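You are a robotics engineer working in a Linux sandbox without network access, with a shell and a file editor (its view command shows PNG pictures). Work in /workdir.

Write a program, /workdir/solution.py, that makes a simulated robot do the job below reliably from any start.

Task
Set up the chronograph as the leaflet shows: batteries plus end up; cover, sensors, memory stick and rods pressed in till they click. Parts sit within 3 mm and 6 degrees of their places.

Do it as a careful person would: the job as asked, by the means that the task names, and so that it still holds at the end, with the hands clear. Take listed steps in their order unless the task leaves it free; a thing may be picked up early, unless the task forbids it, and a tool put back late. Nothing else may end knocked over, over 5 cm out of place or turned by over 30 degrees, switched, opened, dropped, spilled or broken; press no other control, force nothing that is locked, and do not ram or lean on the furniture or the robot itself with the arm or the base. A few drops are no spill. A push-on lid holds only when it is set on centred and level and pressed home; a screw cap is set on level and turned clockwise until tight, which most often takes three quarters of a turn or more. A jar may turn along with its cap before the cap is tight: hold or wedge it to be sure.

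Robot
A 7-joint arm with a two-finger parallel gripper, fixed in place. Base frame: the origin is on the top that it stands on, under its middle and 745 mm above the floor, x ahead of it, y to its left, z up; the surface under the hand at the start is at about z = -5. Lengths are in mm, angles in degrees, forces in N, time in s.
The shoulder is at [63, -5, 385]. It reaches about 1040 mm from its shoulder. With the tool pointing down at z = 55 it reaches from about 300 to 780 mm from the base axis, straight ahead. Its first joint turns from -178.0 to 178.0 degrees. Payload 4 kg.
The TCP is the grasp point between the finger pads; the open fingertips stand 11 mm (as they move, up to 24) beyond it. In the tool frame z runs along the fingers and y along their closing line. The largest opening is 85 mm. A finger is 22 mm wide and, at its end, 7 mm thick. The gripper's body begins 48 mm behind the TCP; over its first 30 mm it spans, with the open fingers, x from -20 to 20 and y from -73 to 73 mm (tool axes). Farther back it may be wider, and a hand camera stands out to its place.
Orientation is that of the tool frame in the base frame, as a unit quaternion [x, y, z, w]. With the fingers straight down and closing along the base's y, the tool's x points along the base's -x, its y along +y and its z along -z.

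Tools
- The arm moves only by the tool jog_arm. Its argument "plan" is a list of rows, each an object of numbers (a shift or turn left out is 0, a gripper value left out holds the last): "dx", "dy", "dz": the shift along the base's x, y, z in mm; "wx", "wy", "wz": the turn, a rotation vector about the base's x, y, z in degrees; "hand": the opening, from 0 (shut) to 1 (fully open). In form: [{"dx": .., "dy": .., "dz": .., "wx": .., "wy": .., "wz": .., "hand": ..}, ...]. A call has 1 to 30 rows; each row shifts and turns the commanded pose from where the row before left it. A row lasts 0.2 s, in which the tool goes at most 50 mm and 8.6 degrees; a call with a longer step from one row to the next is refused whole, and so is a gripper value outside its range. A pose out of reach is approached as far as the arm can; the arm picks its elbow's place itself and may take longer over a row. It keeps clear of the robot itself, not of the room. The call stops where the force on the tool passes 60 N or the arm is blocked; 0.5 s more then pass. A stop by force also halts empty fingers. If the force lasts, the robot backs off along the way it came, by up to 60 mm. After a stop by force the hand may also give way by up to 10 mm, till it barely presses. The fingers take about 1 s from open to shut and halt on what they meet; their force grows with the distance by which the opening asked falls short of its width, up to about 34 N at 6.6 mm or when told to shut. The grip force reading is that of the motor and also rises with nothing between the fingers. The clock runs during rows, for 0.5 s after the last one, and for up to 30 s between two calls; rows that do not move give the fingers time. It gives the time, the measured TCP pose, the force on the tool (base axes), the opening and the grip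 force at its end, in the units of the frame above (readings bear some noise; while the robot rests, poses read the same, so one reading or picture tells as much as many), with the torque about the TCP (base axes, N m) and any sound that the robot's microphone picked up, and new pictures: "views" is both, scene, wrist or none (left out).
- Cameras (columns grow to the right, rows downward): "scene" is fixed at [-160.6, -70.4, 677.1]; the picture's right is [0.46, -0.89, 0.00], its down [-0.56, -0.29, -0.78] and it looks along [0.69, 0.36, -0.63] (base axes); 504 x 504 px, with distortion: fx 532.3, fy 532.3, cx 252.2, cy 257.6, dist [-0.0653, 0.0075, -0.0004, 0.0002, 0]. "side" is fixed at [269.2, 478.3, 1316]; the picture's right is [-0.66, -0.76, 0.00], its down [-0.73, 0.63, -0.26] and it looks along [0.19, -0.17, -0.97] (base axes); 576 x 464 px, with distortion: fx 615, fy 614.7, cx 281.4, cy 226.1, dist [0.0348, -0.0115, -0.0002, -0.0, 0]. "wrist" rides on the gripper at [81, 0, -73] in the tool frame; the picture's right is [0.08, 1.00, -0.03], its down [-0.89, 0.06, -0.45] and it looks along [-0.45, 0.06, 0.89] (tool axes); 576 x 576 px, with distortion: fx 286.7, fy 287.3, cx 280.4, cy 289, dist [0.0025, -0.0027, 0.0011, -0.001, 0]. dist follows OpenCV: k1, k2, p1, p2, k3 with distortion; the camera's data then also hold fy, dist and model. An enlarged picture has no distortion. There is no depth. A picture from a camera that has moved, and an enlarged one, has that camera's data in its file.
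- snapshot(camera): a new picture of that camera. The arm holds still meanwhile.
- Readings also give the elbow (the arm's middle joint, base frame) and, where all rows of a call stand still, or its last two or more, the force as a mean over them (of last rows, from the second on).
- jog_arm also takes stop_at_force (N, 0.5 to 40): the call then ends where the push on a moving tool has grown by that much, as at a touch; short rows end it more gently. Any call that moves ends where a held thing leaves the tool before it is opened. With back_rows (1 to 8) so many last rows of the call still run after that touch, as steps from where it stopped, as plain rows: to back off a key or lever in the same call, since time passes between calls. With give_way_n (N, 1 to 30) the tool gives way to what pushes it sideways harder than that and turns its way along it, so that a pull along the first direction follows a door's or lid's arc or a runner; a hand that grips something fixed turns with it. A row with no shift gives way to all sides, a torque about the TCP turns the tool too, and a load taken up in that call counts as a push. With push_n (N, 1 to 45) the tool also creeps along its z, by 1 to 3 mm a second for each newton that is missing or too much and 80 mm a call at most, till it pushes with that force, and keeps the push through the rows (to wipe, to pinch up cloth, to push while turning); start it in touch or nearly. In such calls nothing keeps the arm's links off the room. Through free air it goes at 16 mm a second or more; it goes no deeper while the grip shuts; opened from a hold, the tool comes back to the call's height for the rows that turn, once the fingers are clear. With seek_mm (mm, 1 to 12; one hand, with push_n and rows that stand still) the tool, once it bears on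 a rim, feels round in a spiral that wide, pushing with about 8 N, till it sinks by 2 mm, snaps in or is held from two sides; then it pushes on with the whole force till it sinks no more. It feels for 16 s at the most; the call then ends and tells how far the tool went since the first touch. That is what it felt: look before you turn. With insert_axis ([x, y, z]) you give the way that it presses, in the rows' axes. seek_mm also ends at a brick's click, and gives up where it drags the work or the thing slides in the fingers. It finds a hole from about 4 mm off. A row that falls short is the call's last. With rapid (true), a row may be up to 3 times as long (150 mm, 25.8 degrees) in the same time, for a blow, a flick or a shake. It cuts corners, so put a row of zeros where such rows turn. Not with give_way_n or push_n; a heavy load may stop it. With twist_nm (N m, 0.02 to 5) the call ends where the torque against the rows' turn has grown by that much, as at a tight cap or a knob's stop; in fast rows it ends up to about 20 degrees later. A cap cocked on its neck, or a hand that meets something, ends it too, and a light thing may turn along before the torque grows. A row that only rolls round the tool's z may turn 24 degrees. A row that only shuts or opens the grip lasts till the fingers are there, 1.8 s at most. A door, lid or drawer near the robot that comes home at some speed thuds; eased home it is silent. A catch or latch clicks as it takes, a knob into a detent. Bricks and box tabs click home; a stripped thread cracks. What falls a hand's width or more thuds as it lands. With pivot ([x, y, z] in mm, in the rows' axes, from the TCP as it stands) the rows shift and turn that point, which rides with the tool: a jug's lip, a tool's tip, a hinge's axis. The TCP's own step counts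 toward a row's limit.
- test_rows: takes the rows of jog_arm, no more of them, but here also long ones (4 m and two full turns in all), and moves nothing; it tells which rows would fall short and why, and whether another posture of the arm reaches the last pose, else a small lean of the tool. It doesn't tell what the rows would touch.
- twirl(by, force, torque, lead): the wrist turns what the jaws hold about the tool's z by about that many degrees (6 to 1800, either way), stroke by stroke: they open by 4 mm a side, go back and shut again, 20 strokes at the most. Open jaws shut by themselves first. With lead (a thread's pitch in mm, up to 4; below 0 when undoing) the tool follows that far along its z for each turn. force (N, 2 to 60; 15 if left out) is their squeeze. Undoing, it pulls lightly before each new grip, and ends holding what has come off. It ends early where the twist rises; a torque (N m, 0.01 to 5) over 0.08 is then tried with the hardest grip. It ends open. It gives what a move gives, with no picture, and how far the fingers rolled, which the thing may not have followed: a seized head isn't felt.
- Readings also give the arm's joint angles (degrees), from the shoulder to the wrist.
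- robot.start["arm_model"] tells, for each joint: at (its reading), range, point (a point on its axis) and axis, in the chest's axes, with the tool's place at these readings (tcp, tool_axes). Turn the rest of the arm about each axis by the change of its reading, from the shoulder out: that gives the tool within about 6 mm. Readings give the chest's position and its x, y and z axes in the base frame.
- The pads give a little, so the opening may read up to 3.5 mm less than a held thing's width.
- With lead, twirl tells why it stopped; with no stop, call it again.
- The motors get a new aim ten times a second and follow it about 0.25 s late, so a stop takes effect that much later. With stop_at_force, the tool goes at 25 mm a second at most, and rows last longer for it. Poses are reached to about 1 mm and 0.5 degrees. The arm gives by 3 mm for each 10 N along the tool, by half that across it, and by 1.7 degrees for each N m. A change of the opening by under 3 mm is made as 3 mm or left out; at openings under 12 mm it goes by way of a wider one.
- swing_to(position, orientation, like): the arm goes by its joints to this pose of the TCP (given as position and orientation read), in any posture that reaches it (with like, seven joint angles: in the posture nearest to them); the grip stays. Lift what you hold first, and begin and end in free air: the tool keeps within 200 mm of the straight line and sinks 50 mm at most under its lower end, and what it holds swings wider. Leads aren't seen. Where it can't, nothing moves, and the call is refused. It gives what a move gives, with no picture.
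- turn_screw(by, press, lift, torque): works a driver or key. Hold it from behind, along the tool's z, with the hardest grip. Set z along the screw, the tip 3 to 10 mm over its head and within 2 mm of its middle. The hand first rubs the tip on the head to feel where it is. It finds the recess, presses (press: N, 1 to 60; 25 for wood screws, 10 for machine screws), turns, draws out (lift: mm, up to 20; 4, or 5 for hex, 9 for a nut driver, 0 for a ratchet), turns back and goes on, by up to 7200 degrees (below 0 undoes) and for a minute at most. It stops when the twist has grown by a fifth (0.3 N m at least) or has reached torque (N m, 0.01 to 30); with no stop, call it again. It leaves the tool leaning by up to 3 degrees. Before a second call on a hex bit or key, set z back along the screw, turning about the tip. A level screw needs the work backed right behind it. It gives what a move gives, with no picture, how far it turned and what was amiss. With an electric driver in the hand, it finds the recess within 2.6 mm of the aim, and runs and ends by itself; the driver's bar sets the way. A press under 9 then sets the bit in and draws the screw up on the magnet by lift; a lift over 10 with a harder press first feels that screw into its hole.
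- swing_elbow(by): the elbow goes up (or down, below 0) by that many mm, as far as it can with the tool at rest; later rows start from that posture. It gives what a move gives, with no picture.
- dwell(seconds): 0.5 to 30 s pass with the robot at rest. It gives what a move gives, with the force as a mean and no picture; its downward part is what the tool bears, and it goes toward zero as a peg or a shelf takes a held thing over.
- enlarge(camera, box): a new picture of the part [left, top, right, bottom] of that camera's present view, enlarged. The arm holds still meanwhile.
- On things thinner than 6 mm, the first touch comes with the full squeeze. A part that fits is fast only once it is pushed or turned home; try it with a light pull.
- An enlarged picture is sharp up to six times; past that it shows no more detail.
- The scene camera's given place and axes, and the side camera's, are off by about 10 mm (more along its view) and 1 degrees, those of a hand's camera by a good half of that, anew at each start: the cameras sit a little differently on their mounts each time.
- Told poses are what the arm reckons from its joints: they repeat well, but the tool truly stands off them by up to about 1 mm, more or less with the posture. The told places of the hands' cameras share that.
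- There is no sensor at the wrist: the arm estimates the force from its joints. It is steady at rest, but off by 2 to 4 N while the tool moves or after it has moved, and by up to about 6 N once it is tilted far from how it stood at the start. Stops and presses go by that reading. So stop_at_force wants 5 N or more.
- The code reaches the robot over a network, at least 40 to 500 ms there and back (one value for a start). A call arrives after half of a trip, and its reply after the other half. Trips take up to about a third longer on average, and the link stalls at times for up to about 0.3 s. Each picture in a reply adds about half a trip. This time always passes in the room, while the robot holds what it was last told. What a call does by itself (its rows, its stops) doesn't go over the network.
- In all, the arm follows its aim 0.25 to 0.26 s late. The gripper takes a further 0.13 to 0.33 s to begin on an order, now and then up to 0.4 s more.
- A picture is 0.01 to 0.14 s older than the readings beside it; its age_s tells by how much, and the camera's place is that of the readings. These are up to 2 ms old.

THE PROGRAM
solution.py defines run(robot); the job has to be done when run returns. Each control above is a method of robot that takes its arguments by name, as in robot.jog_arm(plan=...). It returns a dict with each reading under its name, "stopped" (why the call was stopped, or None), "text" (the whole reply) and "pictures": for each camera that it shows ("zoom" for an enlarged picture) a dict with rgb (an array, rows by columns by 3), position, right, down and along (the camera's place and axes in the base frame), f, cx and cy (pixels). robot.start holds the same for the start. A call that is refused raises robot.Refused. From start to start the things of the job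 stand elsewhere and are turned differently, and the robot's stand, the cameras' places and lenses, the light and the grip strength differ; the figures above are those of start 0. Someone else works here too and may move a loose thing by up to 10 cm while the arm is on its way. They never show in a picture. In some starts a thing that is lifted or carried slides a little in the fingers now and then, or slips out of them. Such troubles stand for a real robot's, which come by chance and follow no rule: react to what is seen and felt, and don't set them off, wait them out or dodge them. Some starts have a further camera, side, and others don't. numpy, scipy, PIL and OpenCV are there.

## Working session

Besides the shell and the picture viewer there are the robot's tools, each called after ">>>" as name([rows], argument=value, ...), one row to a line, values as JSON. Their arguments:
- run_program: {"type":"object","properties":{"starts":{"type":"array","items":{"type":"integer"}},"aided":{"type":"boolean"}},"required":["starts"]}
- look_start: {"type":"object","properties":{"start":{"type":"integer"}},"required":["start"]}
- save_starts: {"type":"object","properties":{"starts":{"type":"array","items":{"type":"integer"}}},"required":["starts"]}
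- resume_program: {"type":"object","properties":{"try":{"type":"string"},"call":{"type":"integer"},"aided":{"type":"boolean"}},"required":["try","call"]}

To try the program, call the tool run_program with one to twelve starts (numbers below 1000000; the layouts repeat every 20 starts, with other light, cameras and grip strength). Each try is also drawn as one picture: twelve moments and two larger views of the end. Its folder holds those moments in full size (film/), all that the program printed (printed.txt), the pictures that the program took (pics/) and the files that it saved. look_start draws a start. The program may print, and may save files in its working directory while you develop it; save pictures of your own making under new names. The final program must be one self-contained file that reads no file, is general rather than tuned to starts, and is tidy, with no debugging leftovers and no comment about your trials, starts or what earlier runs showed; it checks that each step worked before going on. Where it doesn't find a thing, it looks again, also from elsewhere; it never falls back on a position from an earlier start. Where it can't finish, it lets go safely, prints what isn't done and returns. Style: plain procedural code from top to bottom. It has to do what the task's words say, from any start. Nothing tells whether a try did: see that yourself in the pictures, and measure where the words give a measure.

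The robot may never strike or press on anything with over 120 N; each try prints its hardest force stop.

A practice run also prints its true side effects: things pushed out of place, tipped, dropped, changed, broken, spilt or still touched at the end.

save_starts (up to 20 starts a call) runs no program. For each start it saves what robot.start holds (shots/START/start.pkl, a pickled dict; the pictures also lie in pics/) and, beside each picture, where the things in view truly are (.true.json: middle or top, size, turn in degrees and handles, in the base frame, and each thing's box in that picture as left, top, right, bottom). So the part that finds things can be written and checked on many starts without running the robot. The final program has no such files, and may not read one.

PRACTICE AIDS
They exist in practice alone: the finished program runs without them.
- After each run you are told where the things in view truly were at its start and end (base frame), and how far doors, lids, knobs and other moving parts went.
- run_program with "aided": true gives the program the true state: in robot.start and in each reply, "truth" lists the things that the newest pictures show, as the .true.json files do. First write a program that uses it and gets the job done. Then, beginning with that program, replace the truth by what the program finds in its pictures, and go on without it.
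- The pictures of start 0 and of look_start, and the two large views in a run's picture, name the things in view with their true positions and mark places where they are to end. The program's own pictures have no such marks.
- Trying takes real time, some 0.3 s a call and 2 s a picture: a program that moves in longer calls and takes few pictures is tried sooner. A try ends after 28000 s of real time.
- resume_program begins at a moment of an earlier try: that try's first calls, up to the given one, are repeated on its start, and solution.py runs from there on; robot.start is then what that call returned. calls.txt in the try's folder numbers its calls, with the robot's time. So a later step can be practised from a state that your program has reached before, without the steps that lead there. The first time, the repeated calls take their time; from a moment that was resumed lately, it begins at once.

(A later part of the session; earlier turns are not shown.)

View /tmp/a.jpg

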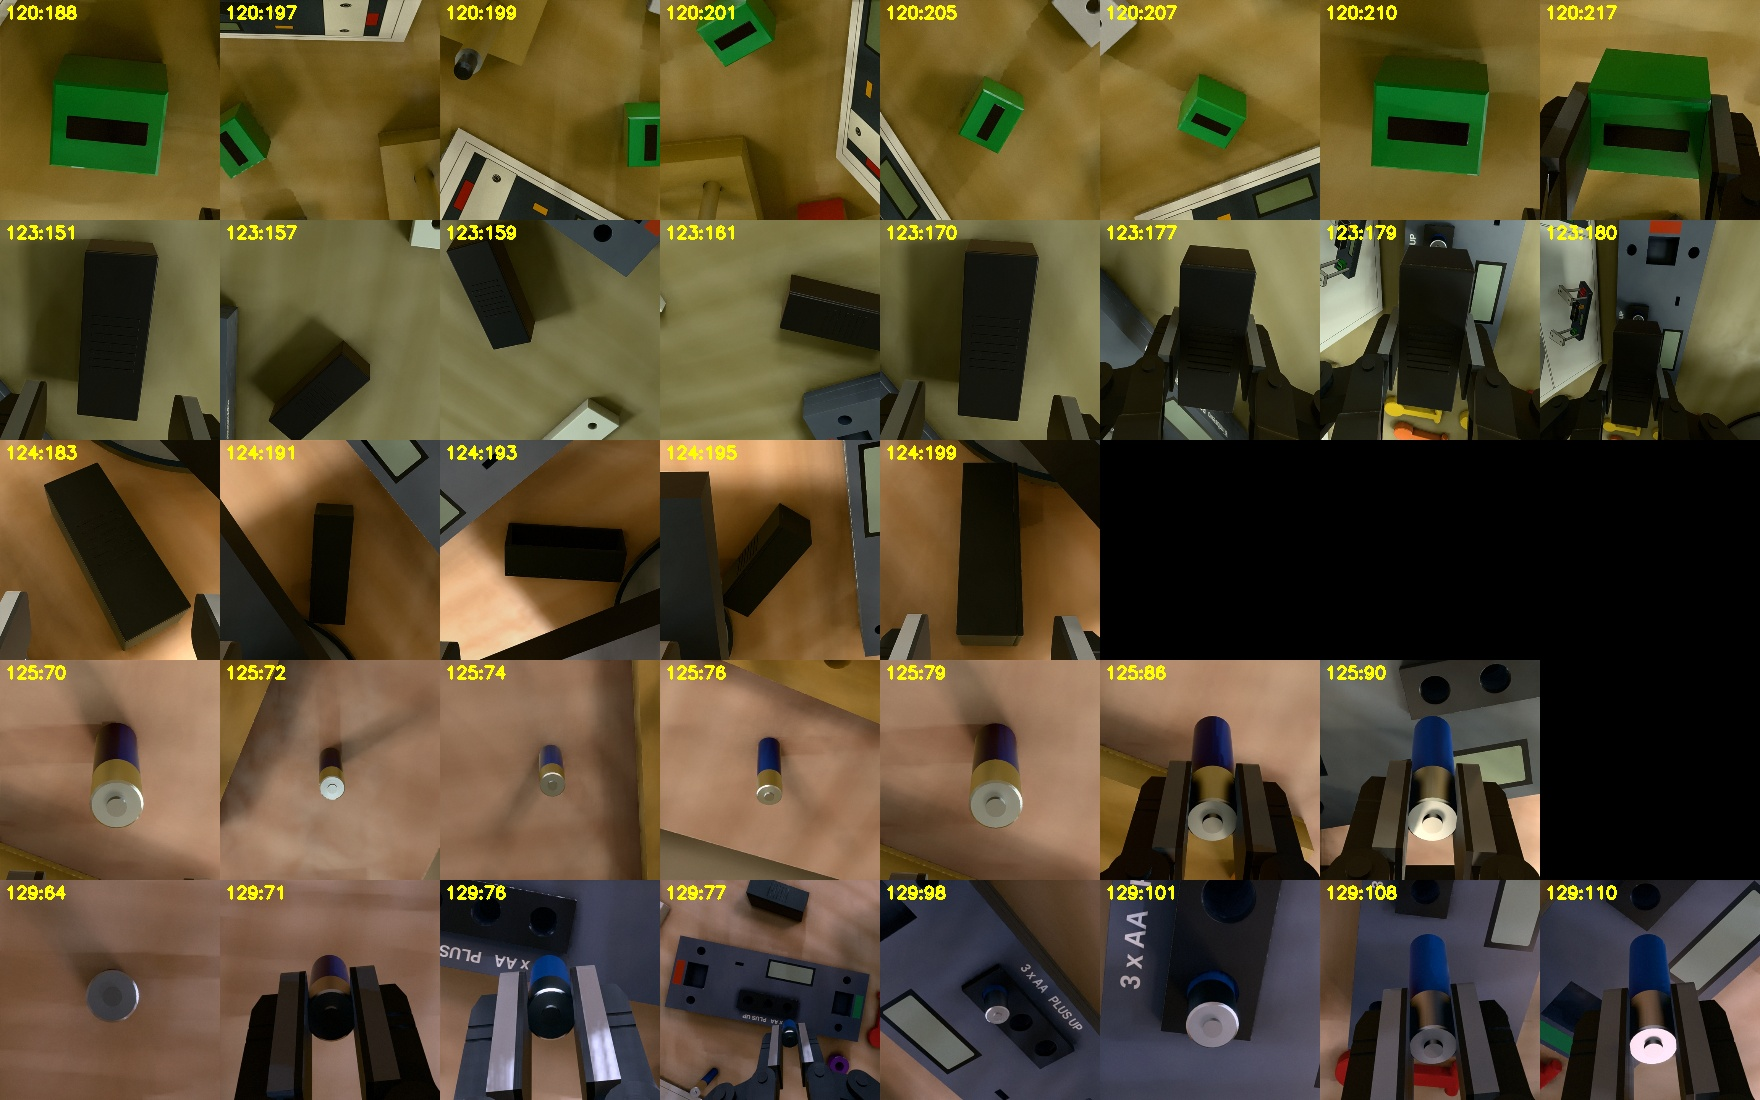

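View /tmp/b.jpg

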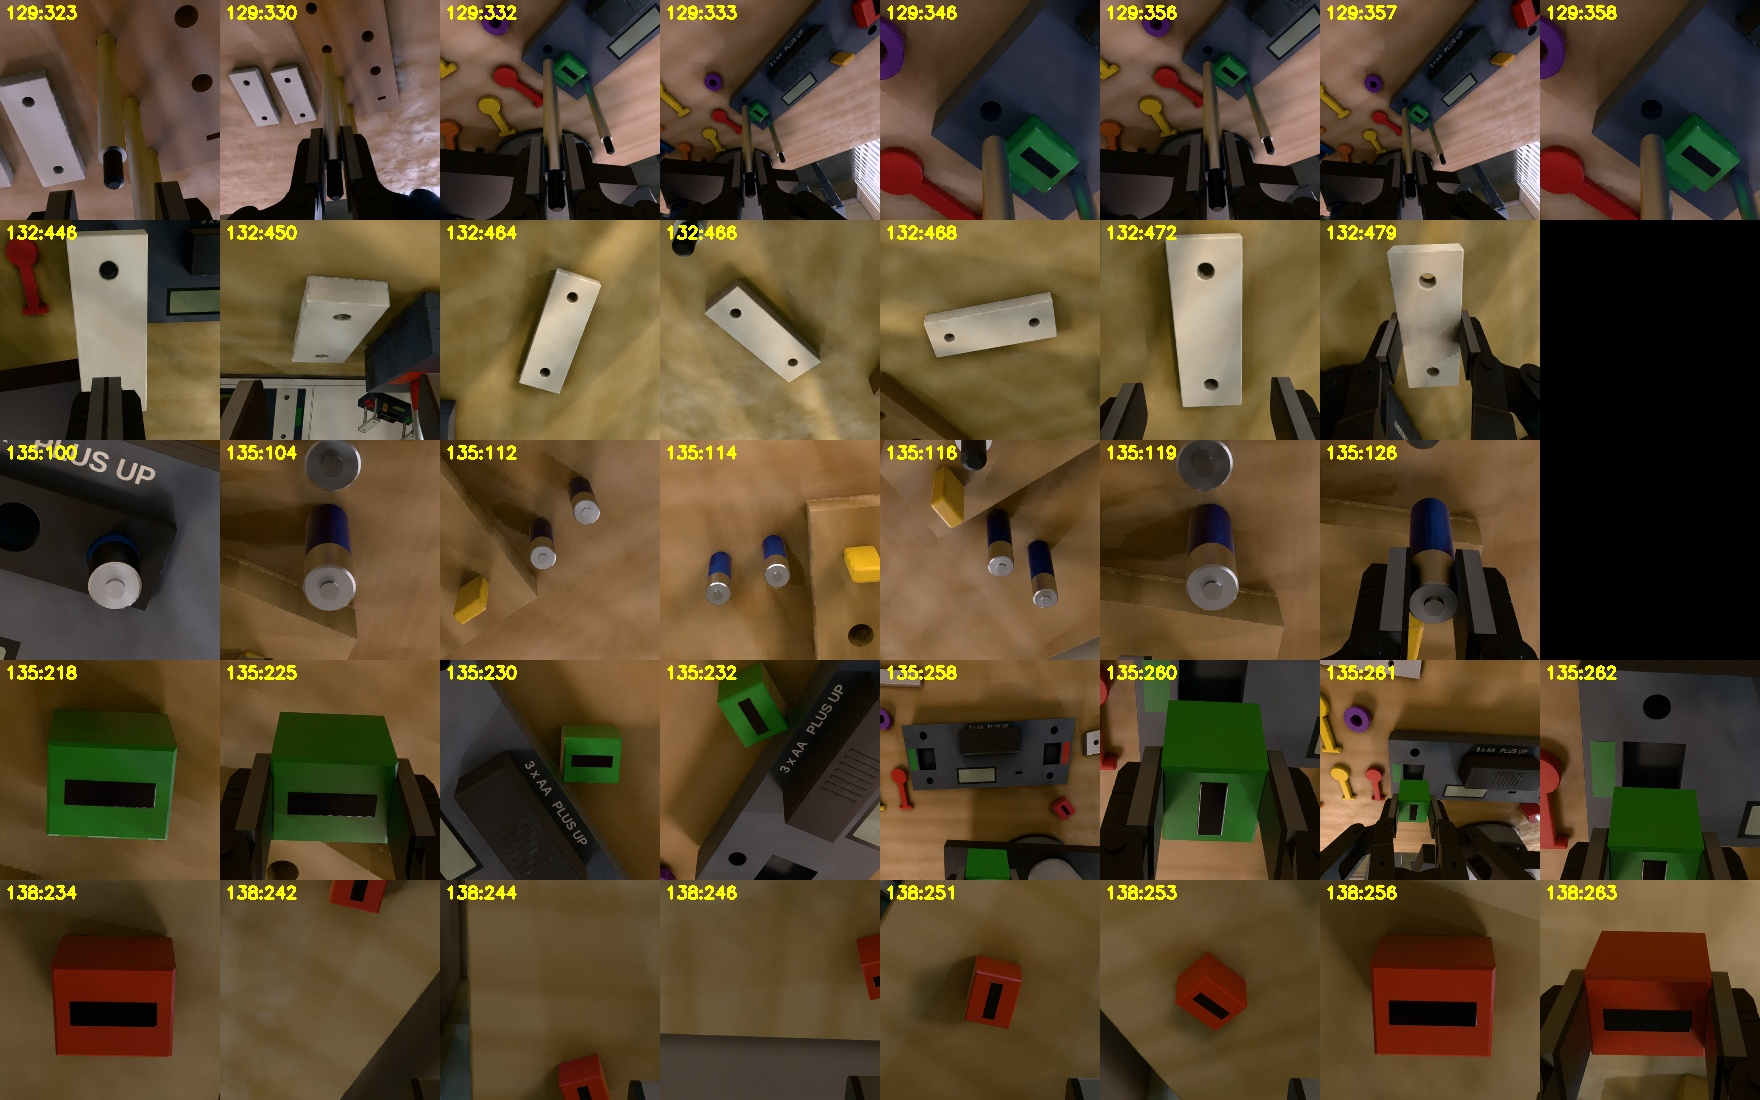

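```bash
cd /workdir && sed -n '1342,1702p' solution.py; grep -nE "open\(|imwrite|truth|pickle|#D |start [0-9]|trial|earlier run" solution.py
```

```text
def close_look(part, pose, span, slack=(8, 8, 0, 0, 0, 8)):
    """The merit and the pose of a part near a pose, in a picture from where the hand is."""
    top = 25 if part["kind"] == "rod" else 0
    point = apply(scaled(part["kind"], pose), [0, 0, top])[0]
    picture = zoom(point, length(size_of(part["kind"])) / 2 - top + span)
    merit, seen = examine(picture, part, [pose], span, slack)
    return merit, seen


def still_there(thing):
    """Whether a look from above, or a second one, shows a thing about where it was. Notes its pose."""
    pictures = []
    for _ in range(2):
        pictures += look_at(thing["pose"][:3, 3], length(size_of(thing["kind"])) / 2 + 35, pictures)
        for picture in pictures[-1:]:
            merit, pose = examine(picture, thing, [thing["pose"]], 5 if thing["on"] else 15)
            if merit > (FAIR if thing["on"] else SURE):
                put(thing, pose)
                return True
    return False


def find_again(thing, guess=None):
    """Looks for a thing that may have been moved, or have fallen to a guessed pose. Tells whether it was found."""
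    is_part, guess = thing["kind"] in STEPS, thing["pose"] if guess is None else guess
    if thing["on"] and not find_again(thing["on"]):
        return False
    if (thing["on"] or not is_part) and still_there(thing):
        return True
    thing.update(lost=True, on=None, depth=0.0)
    return is_part and pin_down(thing, guess) or search_about(guess[:3, 3], thing)


def check_in_hand(unsure=False):
    """Measures how the part lies in the fingers, in which it may have slid or tipped."""
    part, believed = job["held"], job["in hand"]
    kind, size, pads = part["kind"], size_of(part["kind"]), shift(z=fingertip(job["opening"]) - 10)
    picture = zoom((job["tool"] @ believed)[:3, 3], length(size) / 2 + 8)
    to_camera = np.linalg.inv(camera(picture)) @ job["tool"]
    down, play, tip = (-believed[:3, 2], 0.4, 4) if kind == "rod" else (-job["tool"][2, :3], 4, 10)

    def lie(x, guess):
        """x: a shift, a turn about the pads, a slide downward, and an error of the camera in judging distance."""
        return shift(*x[6] * down) @ pads @ nudge(x) @ np.linalg.inv(pads) @ guess

    def fit_from(guess, slack):
        def views(x):
            return [to_camera @ scaled(kind, lie(x, guess)) @ stretch(1 + x[7])]

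        x, share, count = fit([picture], part, views, slack, (4, 3, 2, 1.2, 0.8))
        return share * min(1.0, count / 10), lie(x, guess)

    def change(pose):
        return length(apply(pose, corners(kind)) - apply(believed, corners(kind))).max()

    share, seen = fit_from(believed, (0.3, 0.3, 0.3, 0.3, 0.7, 1, 4, 0.015))
    if unsure or share < 0.6:
        guesses = [lie((1.5 * play * ahead, 0, 0, 0, 1.4 * tip * tipped, 0, sunk), believed)
                   for sunk, ahead, tipped in grid((-5, 0, 6, 12), (0, -1, 1), (0, -1, 1)).T]
        fits = [(share, seen)] + [fit_from(guess, (play, 1, play, 2, tip, 4, 3, 0.004)) for guess in guesses]
        share, seen = max(fits, key=lambda one: one[0] - 0.012 * change(one[1]))
    if share > 0.5 and (kind not in ROUND or change(seen) > 1.8):
        job["in hand"] = seen


def check_base(seat):
    """Measures the base anew from where the hand is, most finely at a seat. Tells whether it shows there."""
    base = job["base"]
    spot = apply(scaled("base", base["pose"]), [*seat, 18])[0]
    pictures = [zoom(base["pose"][:3, 3], 170), zoom(spot, 60)]
    pose, share = refine(pictures, base, base["pose"], (3, 3, 0, 0, 0, 1))
    if share > 0.4:
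        put(base, refine(pictures[1:], base, pose, (0.5, 0.5, 0, 0, 0, 0), (1, 0.6))[0])
    return share > 0.4


# ---------------------------------------------------------------- taking a part

def creep(pose, way, distances):
    """Nears a pose from the given side in ever shorter steps. Tells whether nothing was in the way."""
    for distance in distances:
        goal = shift(*distance * np.asarray(way)) @ pose
        step = 5 if length(gap(job["tool"], goal)[:3]) > 20 else 2
        if not glide(goal, step, rest=2, stop_at_force=12):
            return False
    return True


def grasp(part, plan, tool):
    """Goes down to a part, grips it and lifts it. Tells whether it is in the hand."""
    if creep(tool, -tool[:3, 2], (22, 6, 0)):
        set_opening(0)
        if plan["width"] - 3.5 < job["opening"] < (plan["opening"] - 2 if plan["rough"] else plan["width"] + 2):
            centred = shift(y=-(np.linalg.inv(job["tool"]) @ tool)[1, 3]) @ np.linalg.inv(job["tool"]) @ part["pose"]
            job.update({"held": part, "in hand": centred, "plan": plan})
            glide(shift(z=part["depth"] + 8) @ job["tool"], 5, stop_at_force=35)
            glide(job["tool"] @ shift(z=-40), 10)
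            return True
    set_opening(plan["opening"])
    glide(tool @ shift(z=-65), 10)
    return False


def fetch(part, seat):
    """Takes a part up, in a grip that suits its seat. Tells whether that worked."""
    for attempt in range(5):
        options = plans(part, seat)
        for plan in options[attempt // 2:][:5] or options:
            set_opening(plan["opening"])
            if travel(plan["tool"] @ shift(z=-65), plan["joints"]):
                merit, pose = close_look(part, part["pose"], 7)
                seen = merit > (FAIR if part["on"] or attempt else SURE)
                grip = np.linalg.inv(part["pose"]) @ plan["tool"]
                part["pose"] = pose if seen else part["pose"]
                tool = part["pose"] @ grip
                cost, _ = way_costs(taking_ways(part, tool[None]), hand_balls(job["opening"]), [part], margin=-4)
                if (seen or attempt) and np.isfinite(cost[0]) and grasp(part, plan, tool):
                    return True
                break
        if not find_again(part):
            return False
    return False


# ---------------------------------------------------------------- setting a part down

def carry_over(goals, height, extra=0.0):
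    """Carries the held part to above the handiest of some poses; gives that one's index, or None."""
    ways = setting_ways(goals @ np.linalg.inv(job["in hand"]), height)
    for margin in (0.8, -1.5):
        cost, joints = way_costs(ways, hand_balls(job["opening"] + 9), [job["held"]], margin)
        index = first_reached(ways[:, 0], cost + extra, joints)
        if index is not None and not dropped():
            return index
    return None


def lower(tool):
    """Lowers the hand toward a pose, and a little past it, till it touches."""
    glide(shift(z=-8) @ tool, 1.5, rest=0, stop_at_force=7)


def above(tool):
    """How much higher than in that pose the hand is."""
    return job["tool"][2, 3] - tool[2, 3]


def ease_off(idle):
    """Rises till the hand hardly presses; idle is the force that it read in free air."""
    for _ in range(4):
        push = job["force"][2] - idle[2]
        if push > 4:
            glide(shift(z=push / STIFFNESS) @ job["tool"], 4)


def let_go():
    """Opens the fingers a little and backs away from the part."""
    part = job["held"]
    part.update(pose=job["tool"] @ job["in hand"], on=None, depth=0.0)
    set_opening(job["opening"] + 9)
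    job["held"] = None
    glide(job["tool"] @ shift(z=-60), 10)


def insert(part, goal):
    """Brings the held part down into its seat, feeling for it if need be. Tells whether it went in."""
    kind, tool, clicks = part["kind"], goal @ np.linalg.inv(job["in hand"]), job["clicks"]
    rim, over, still = way_in(kind, "rim"), way_in(kind, "over"), [np.zeros(6)] * 6

    def halted(low, high):
        """Whether the part stands that high over its seat, still held and not clicked in."""
        return low < above(tool) < high and job["clicks"] == clicks and not dropped()

    if creep(tool, (0, 0, 1), (over + 12, over + 6, over + 2)) and not dropped():
        idle, at_rim = job["force"], (max(rim - 4, 3), rim + 7)
        lower(tool)
        if halted(*at_rim):
            ease_off(idle)
            lower(tool)
        if halted(*at_rim):
            ease_off(idle)
            jog(still, push_n=12, seek_mm=2.5, insert_axis=[0, 0, -1])
        if halted(2, max(rim - 2.5, 5)):
            jog(still, push_n=15, insert_axis=[0, 0, -1])
        entered = halted(-5, np.clip(rim - 2.5, 5, 10)) or job["clicks"] > clicks
        ease_off(idle)
        if entered and not dropped():
            return True
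    glide(shift(z=over + 12 - above(tool)) @ job["tool"], 4)
    glide(job["tool"] @ shift(z=-35), 10)
    return False


def set_in(part, seat):
    """Carries the held part to its seat, sets it in and lets go. Tells whether that worked."""
    kind, base = part["kind"], job["base"]
    for attempt in range(4):
        index = carry_over(seat_pose(kind, seat) @ alike(kind), way_in(kind, "over"))
        if index is None:
            return False
        check_in_hand(unsure=attempt > 0)
        if not check_base(seat):
            if not find_again(base):
                return False
            continue
        goal = seat_pose(kind, seat) @ alike(kind)[index]
        if insert(part, goal):
            let_go()
            part.update(pose=goal, on=base, depth=way_in(kind, "over"))
            return True
    return False


def below_hand():
    """The pose of the held part, were it straight below on what lies there."""
    pose = job["tool"] @ job["in hand"]
    return shift(z=level_at(pose[:3, 3]) - foot(job["held"]["kind"], pose)) @ pose


def set_down(pose):
    """Lowers the held part toward a pose till it touches, and lets go."""
    tool = pose @ np.linalg.inv(job["in hand"])
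    if creep(tool, (0, 0, 1), (12,)):
        idle = job["force"]
        lower(tool)
        ease_off(idle)
    let_go()


def put_aside(part):
    """Sets the held part on a free spot of the table, righted if the grip allows. Tells whether that worked."""
    for frame in job["plan"]["frames"]:
        spots, later = free_spots(part, frame)
        index = carry_over(spots, 0, later) if len(spots) else None
        if index is not None:
            if not job["plan"]["rough"]:
                check_in_hand()
            set_down(spots[index])
            part["pose"] = spots[index]
            return True
    return False


# ---------------------------------------------------------------- making a part fast

def touch(point, thing):
    """Sets the shut fingers on a thing from above. Gives the tool's pose that would have them at that point,
    or None if there is no way to it, and the force that was read in free air."""
    heading, tilt = grid(bearing(job["tool"][:, 0]) + np.arange(0, 360, 30), (0, 12, -12, 24, -24))
    tools = shift(*point) @ downward(heading, tilt) @ shift(9 * np.sign(tilt), 0, -fingertip(0))
    ways = np.stack([shift(z=40) @ tools, shift(z=2) @ tools], axis=1)
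    cost, joints = way_costs(ways, hand_balls(0), [thing])
    set_opening(0)
    index = first_reached(ways[:, 0], cost + abs(tilt) / 6, joints)
    if index is None:
        return None, None
    creep(tools[index], (0, 0, 1), (20, 14))
    idle = job["force"]
    lower(tools[index])
    return tools[index], idle


def press_home(part):
    """Presses on a part's top, harder and harder, till it clicks or, having no catch, is all the way down.
    Tells whether it went home."""
    catch, clicks, sunk = STEPS[part["kind"]]["clicks"], job["clicks"], np.zeros(6)
    tool, idle = touch(apply(part["pose"], [0, 0, size_of(part["kind"])[2] / 2])[0], part)
    if tool is None:
        return False
    touching = job["tool"]
    for _ in range(16):
        push, proud, drift = job["force"] - idle, above(tool), gap(touching, job["tool"])[:2]
        home = job["clicks"] > clicks if catch else abs(proud) < 2
        if home or proud < -3 or push[2] > (15 if not catch else 38 if proud > 3 else 44):
            break
        step = np.r_[(push[:2] / 3 - 2 * drift).clip(-5, 5), -5.5, 0, 0, 0] / STIFFNESS
        jog([step / 2] * 2 + [np.zeros(6)] * 2)
        sunk += step
    jog([-sunk / 5] * 5)
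    glide(shift(z=50) @ tool, 10)
    return home


def sits_right(part):
    """Whether a picture shows the part in its seat."""
    pictures = []
    for _ in range(4):
        merit, pose = close_look(part, part["pose"], 3, (2, 2, 0, 0, 0, 3))
        off = gap(part["pose"], pose)
        if merit > FAIR and length(off[:3]) < 3 and length(off[3:]) < 6:
            return True
        pictures += look_at(part["pose"][:3, 3], 100, pictures)
    return False


# ---------------------------------------------------------------- the job

def bring(part, seat):
    """Gets a part into its seat, making room or taking it anew as often as need be. Tells whether that worked."""
    for _ in range(8):
        taken = is_loose(part) and not part["lost"] and hindrance(part) or part
        if not fetch(taken, seat):
            return False
        if taken is part and job["plan"]["direct"] and not dropped():
            check_in_hand()
            if set_in(part, seat):
                return True
        if not dropped() and not put_aside(taken) and not dropped():
            return False
        guess = below_hand() if dropped() else taken["pose"]
        job["held"] = None
        if not find_again(taken, guess):
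            return False
    return False


def make_fast(part, clicks):
    """Presses a part home, unless it has clicked since clicks were counted. Tells whether it sits as it should."""
    home = job["clicks"] > clicks or press_home(part) or press_home(part)
    return home and (STEPS[part["kind"]]["clicks"] or sits_right(part))


def mount(kind, seat):
    """Takes a loose part of that kind to a seat and makes it fast there. Tells whether that worked."""
    loose = [part for part in job["things"] if part["kind"] == kind and is_loose(part)]
    clicks = job["clicks"]
    for part in sorted(loose, key=lambda part: -abs(length(part["pose"][:2, 3] - SHOULDER[:2]) - 450)):
        for _ in range(3):
            if not bring(part, seat):
                break
            if make_fast(part, clicks):
                return True
        if job["held"] or part["on"] is job["base"]:
            break
    return False


def begin(robot):
    job.clear()
    job.update({"robot": robot, "lens": robot.start["pictures"]["wrist"], "camera fix": np.eye(4),
                "scale": 1.0, "leaflet scale": 1.0, "table": -5.0, "things": [], "ground": [np.zeros(2)],
                "area": np.zeros((1, 3)), "held": None, "clicks": 0, "pictures": 0, "slopes": {}})
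    note(robot.start)
    job["mount"] = np.linalg.inv(job["tool"]) @ told_camera(job["lens"])
    glide(shift(z=90) @ job["tool"], 40)


def run(robot):
    begin(robot)
    missing = take_stock()
    if missing:
        print(f"Nothing is done: the {missing} was not found.")
        return
    todo = [(kind, seat) for kind, step in STEPS.items()
            for seat in sorted(step["seats"], key=lambda seat: length(seat_pose(kind, seat)[:3, 3] - SHOULDER))]
    while todo and mount(*todo[0]):
        todo.pop(0)
    if job["held"] and not put_aside(job["held"]):
        set_down(below_hand())
    look_at(job["base"]["pose"][:3, 3], 200)  # this takes the hand well clear of the work
    print("Not done: " + ", ".join(kind for kind, _ in todo) if todo else "The chronograph is set up.")
```

```bash
cd /workdir && python3 - <<'E'
import cv2,glob,os,numpy as np,re
tiles=[]
for d in sorted(glob.glob('runs/037_*')):
    c=[l.split() for l in open(d+'/calls.txt')]
    s=''.join({'enlarge':'P','jog_arm':'.','swing_to':'S'}.get(x[3],'?') for x in c if len(x)>3)
    en=[i for i,ch in enumerate(s) if ch=='P']
    F=dict(zip(en,sorted(glob.glob(d+'/pics/*_zoom.png'),key=lambda f:int(os.path.basename(f).split('_')[0]))))
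    idx=[m.end()-1 for m in re.finditer(r'\.S+\.{4,}P',s)][:3]
    for i in idx:
        im=cv2.resize(cv2.imread(F[i]),(180,180)); cv2.putText(im,f'{d[-3:]}:{i+1}',(3,15),0,.5,(0,255,255),1); tiles.append(im)
cv2.imwrite('/tmp/c.jpg',np.vstack([np.hstack(tiles[i:i+9]) for i in range(0,36,9)]))
E
```

```text
(no output)
```

View /tmp/c.jpg

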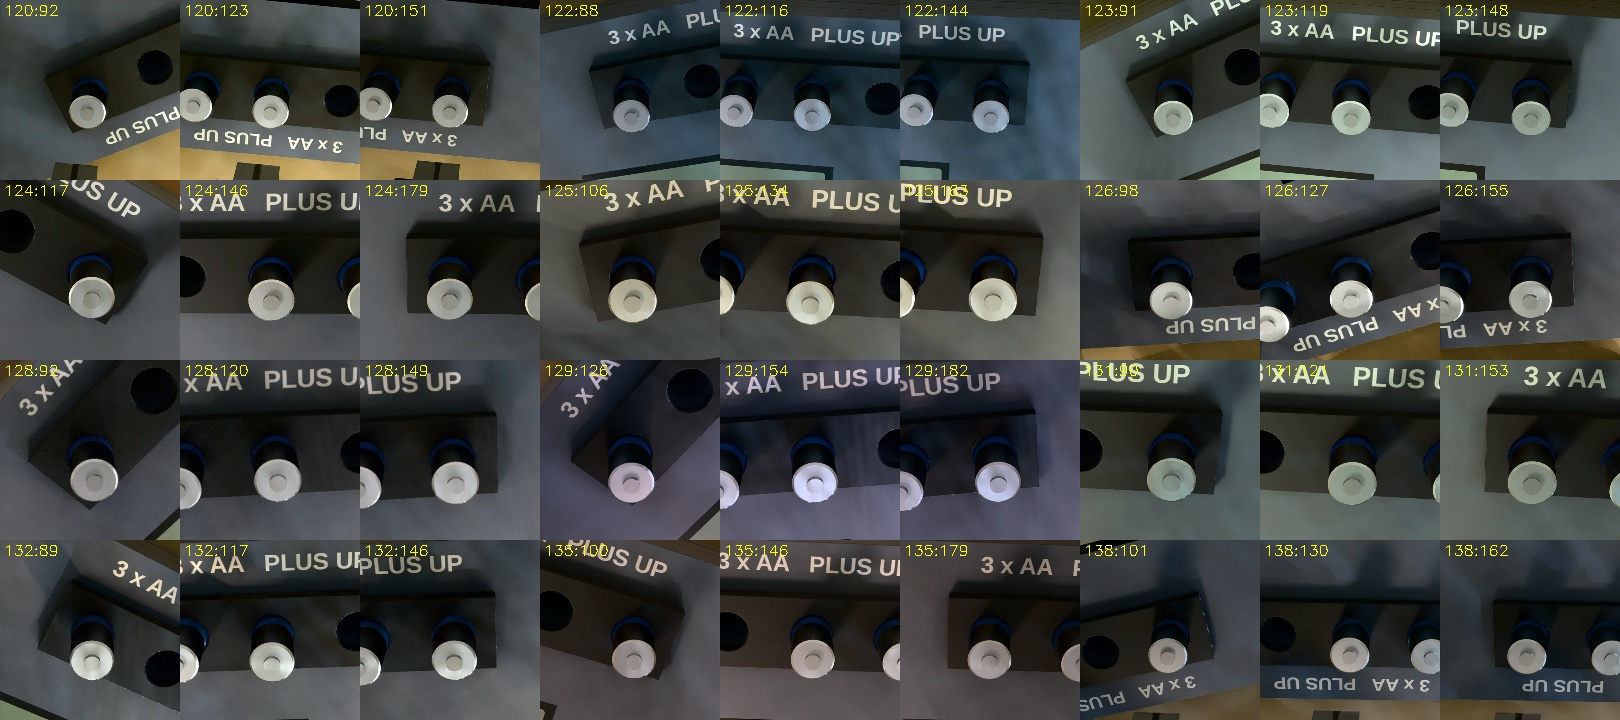

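```bash
cd /workdir && python3 - <<'E'
for st,n,tag in [(120,188,'?'),(120,210,'ok'),(124,183,'?'),(124,199,'ok'),(135,104,'?'),(135,119,'ok'),(138,234,'?'),(138,256,'ok'),(123,151,'?'),(123,170,'ok'),(129,78,'insert?')]:
    c=[l.split() for l in open(f'runs/037_start{st}/calls.txt')]
    t=[float(x[1]) for x in c]
    print(st,n,tag,[(c[i][3][:3],round(t[i]-t[i-1],1)) for i in range(n,n+8)])
E
cp solution.py old/solution_v30_12of12.py; cp -r src old/src_v30; cmp solution.py runs/037_start122/solution.py && echo same
```

```text
120 188 ? [('jog', 3.1), ('jog', 3.0), ('jog', 1.8), ('jog', 1.7), ('jog', 1.8), ('jog', 2.4), ('swi', 1.4), ('swi', 3.5)]
120 210 ok [('jog', 3.1), ('jog', 2.9), ('jog', 2.0), ('jog', 1.7), ('jog', 1.4), ('jog', 1.8), ('enl', 0.3), ('swi', 3.1)]
124 183 ? [('jog', 3.4), ('jog', 3.1), ('jog', 2.2), ('jog', 1.9), ('jog', 1.8), ('jog', 2.5), ('swi', 9.4), ('enl', 0.4)]
124 199 ok [('jog', 3.4), ('jog', 3.0), ('jog', 1.9), ('jog', 2.3), ('jog', 1.5), ('jog', 2.2), ('swi', 4.2), ('swi', 2.1)]
135 104 ? [('jog', 2.9), ('jog', 2.6), ('jog', 1.9), ('jog', 1.4), ('jog', 1.2), ('jog', 1.2), ('swi', 2.6), ('enl', 0.1)]
135 119 ok [('jog', 2.9), ('jog', 2.9), ('jog', 1.6), ('jog', 1.4), ('jog', 1.2), ('jog', 1.8), ('enl', 0.2), ('swi', 3.0)]
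138 234 ? [('jog', 2.9), ('jog', 2.5), ('jog', 1.8), ('jog', 1.5), ('jog', 1.6), ('jog', 2.2), ('swi', 5.4), ('enl', 0.1)]
138 256 ok [('jog', 2.9), ('jog', 2.5), ('jog', 1.8), ('jog', 1.9), ('jog', 1.2), ('jog', 1.5), ('enl', 0.1), ('swi', 3.1)]
123 151 ? [('jog', 2.9), ('jog', 1.8), ('jog', 0.8), ('jog', 1.8), ('swi', 3.0), ('enl', 0.1), ('swi', 4.5), ('enl', 0.1)]
123 170 ok [('jog', 2.9), ('jog', 2.6), ('jog', 1.8), ('jog', 1.8), ('jog', 1.2), ('jog', 1.8), ('enl', 0.1), ('swi', 2.1)]
129 78 insert? [('jog', 2.9), ('jog', 2.1), ('jog', 1.8), ('jog', 4.1), ('jog', 1.3), ('jog', 1.2), ('jog', 2.5), ('jog', 1.8)]
same
```

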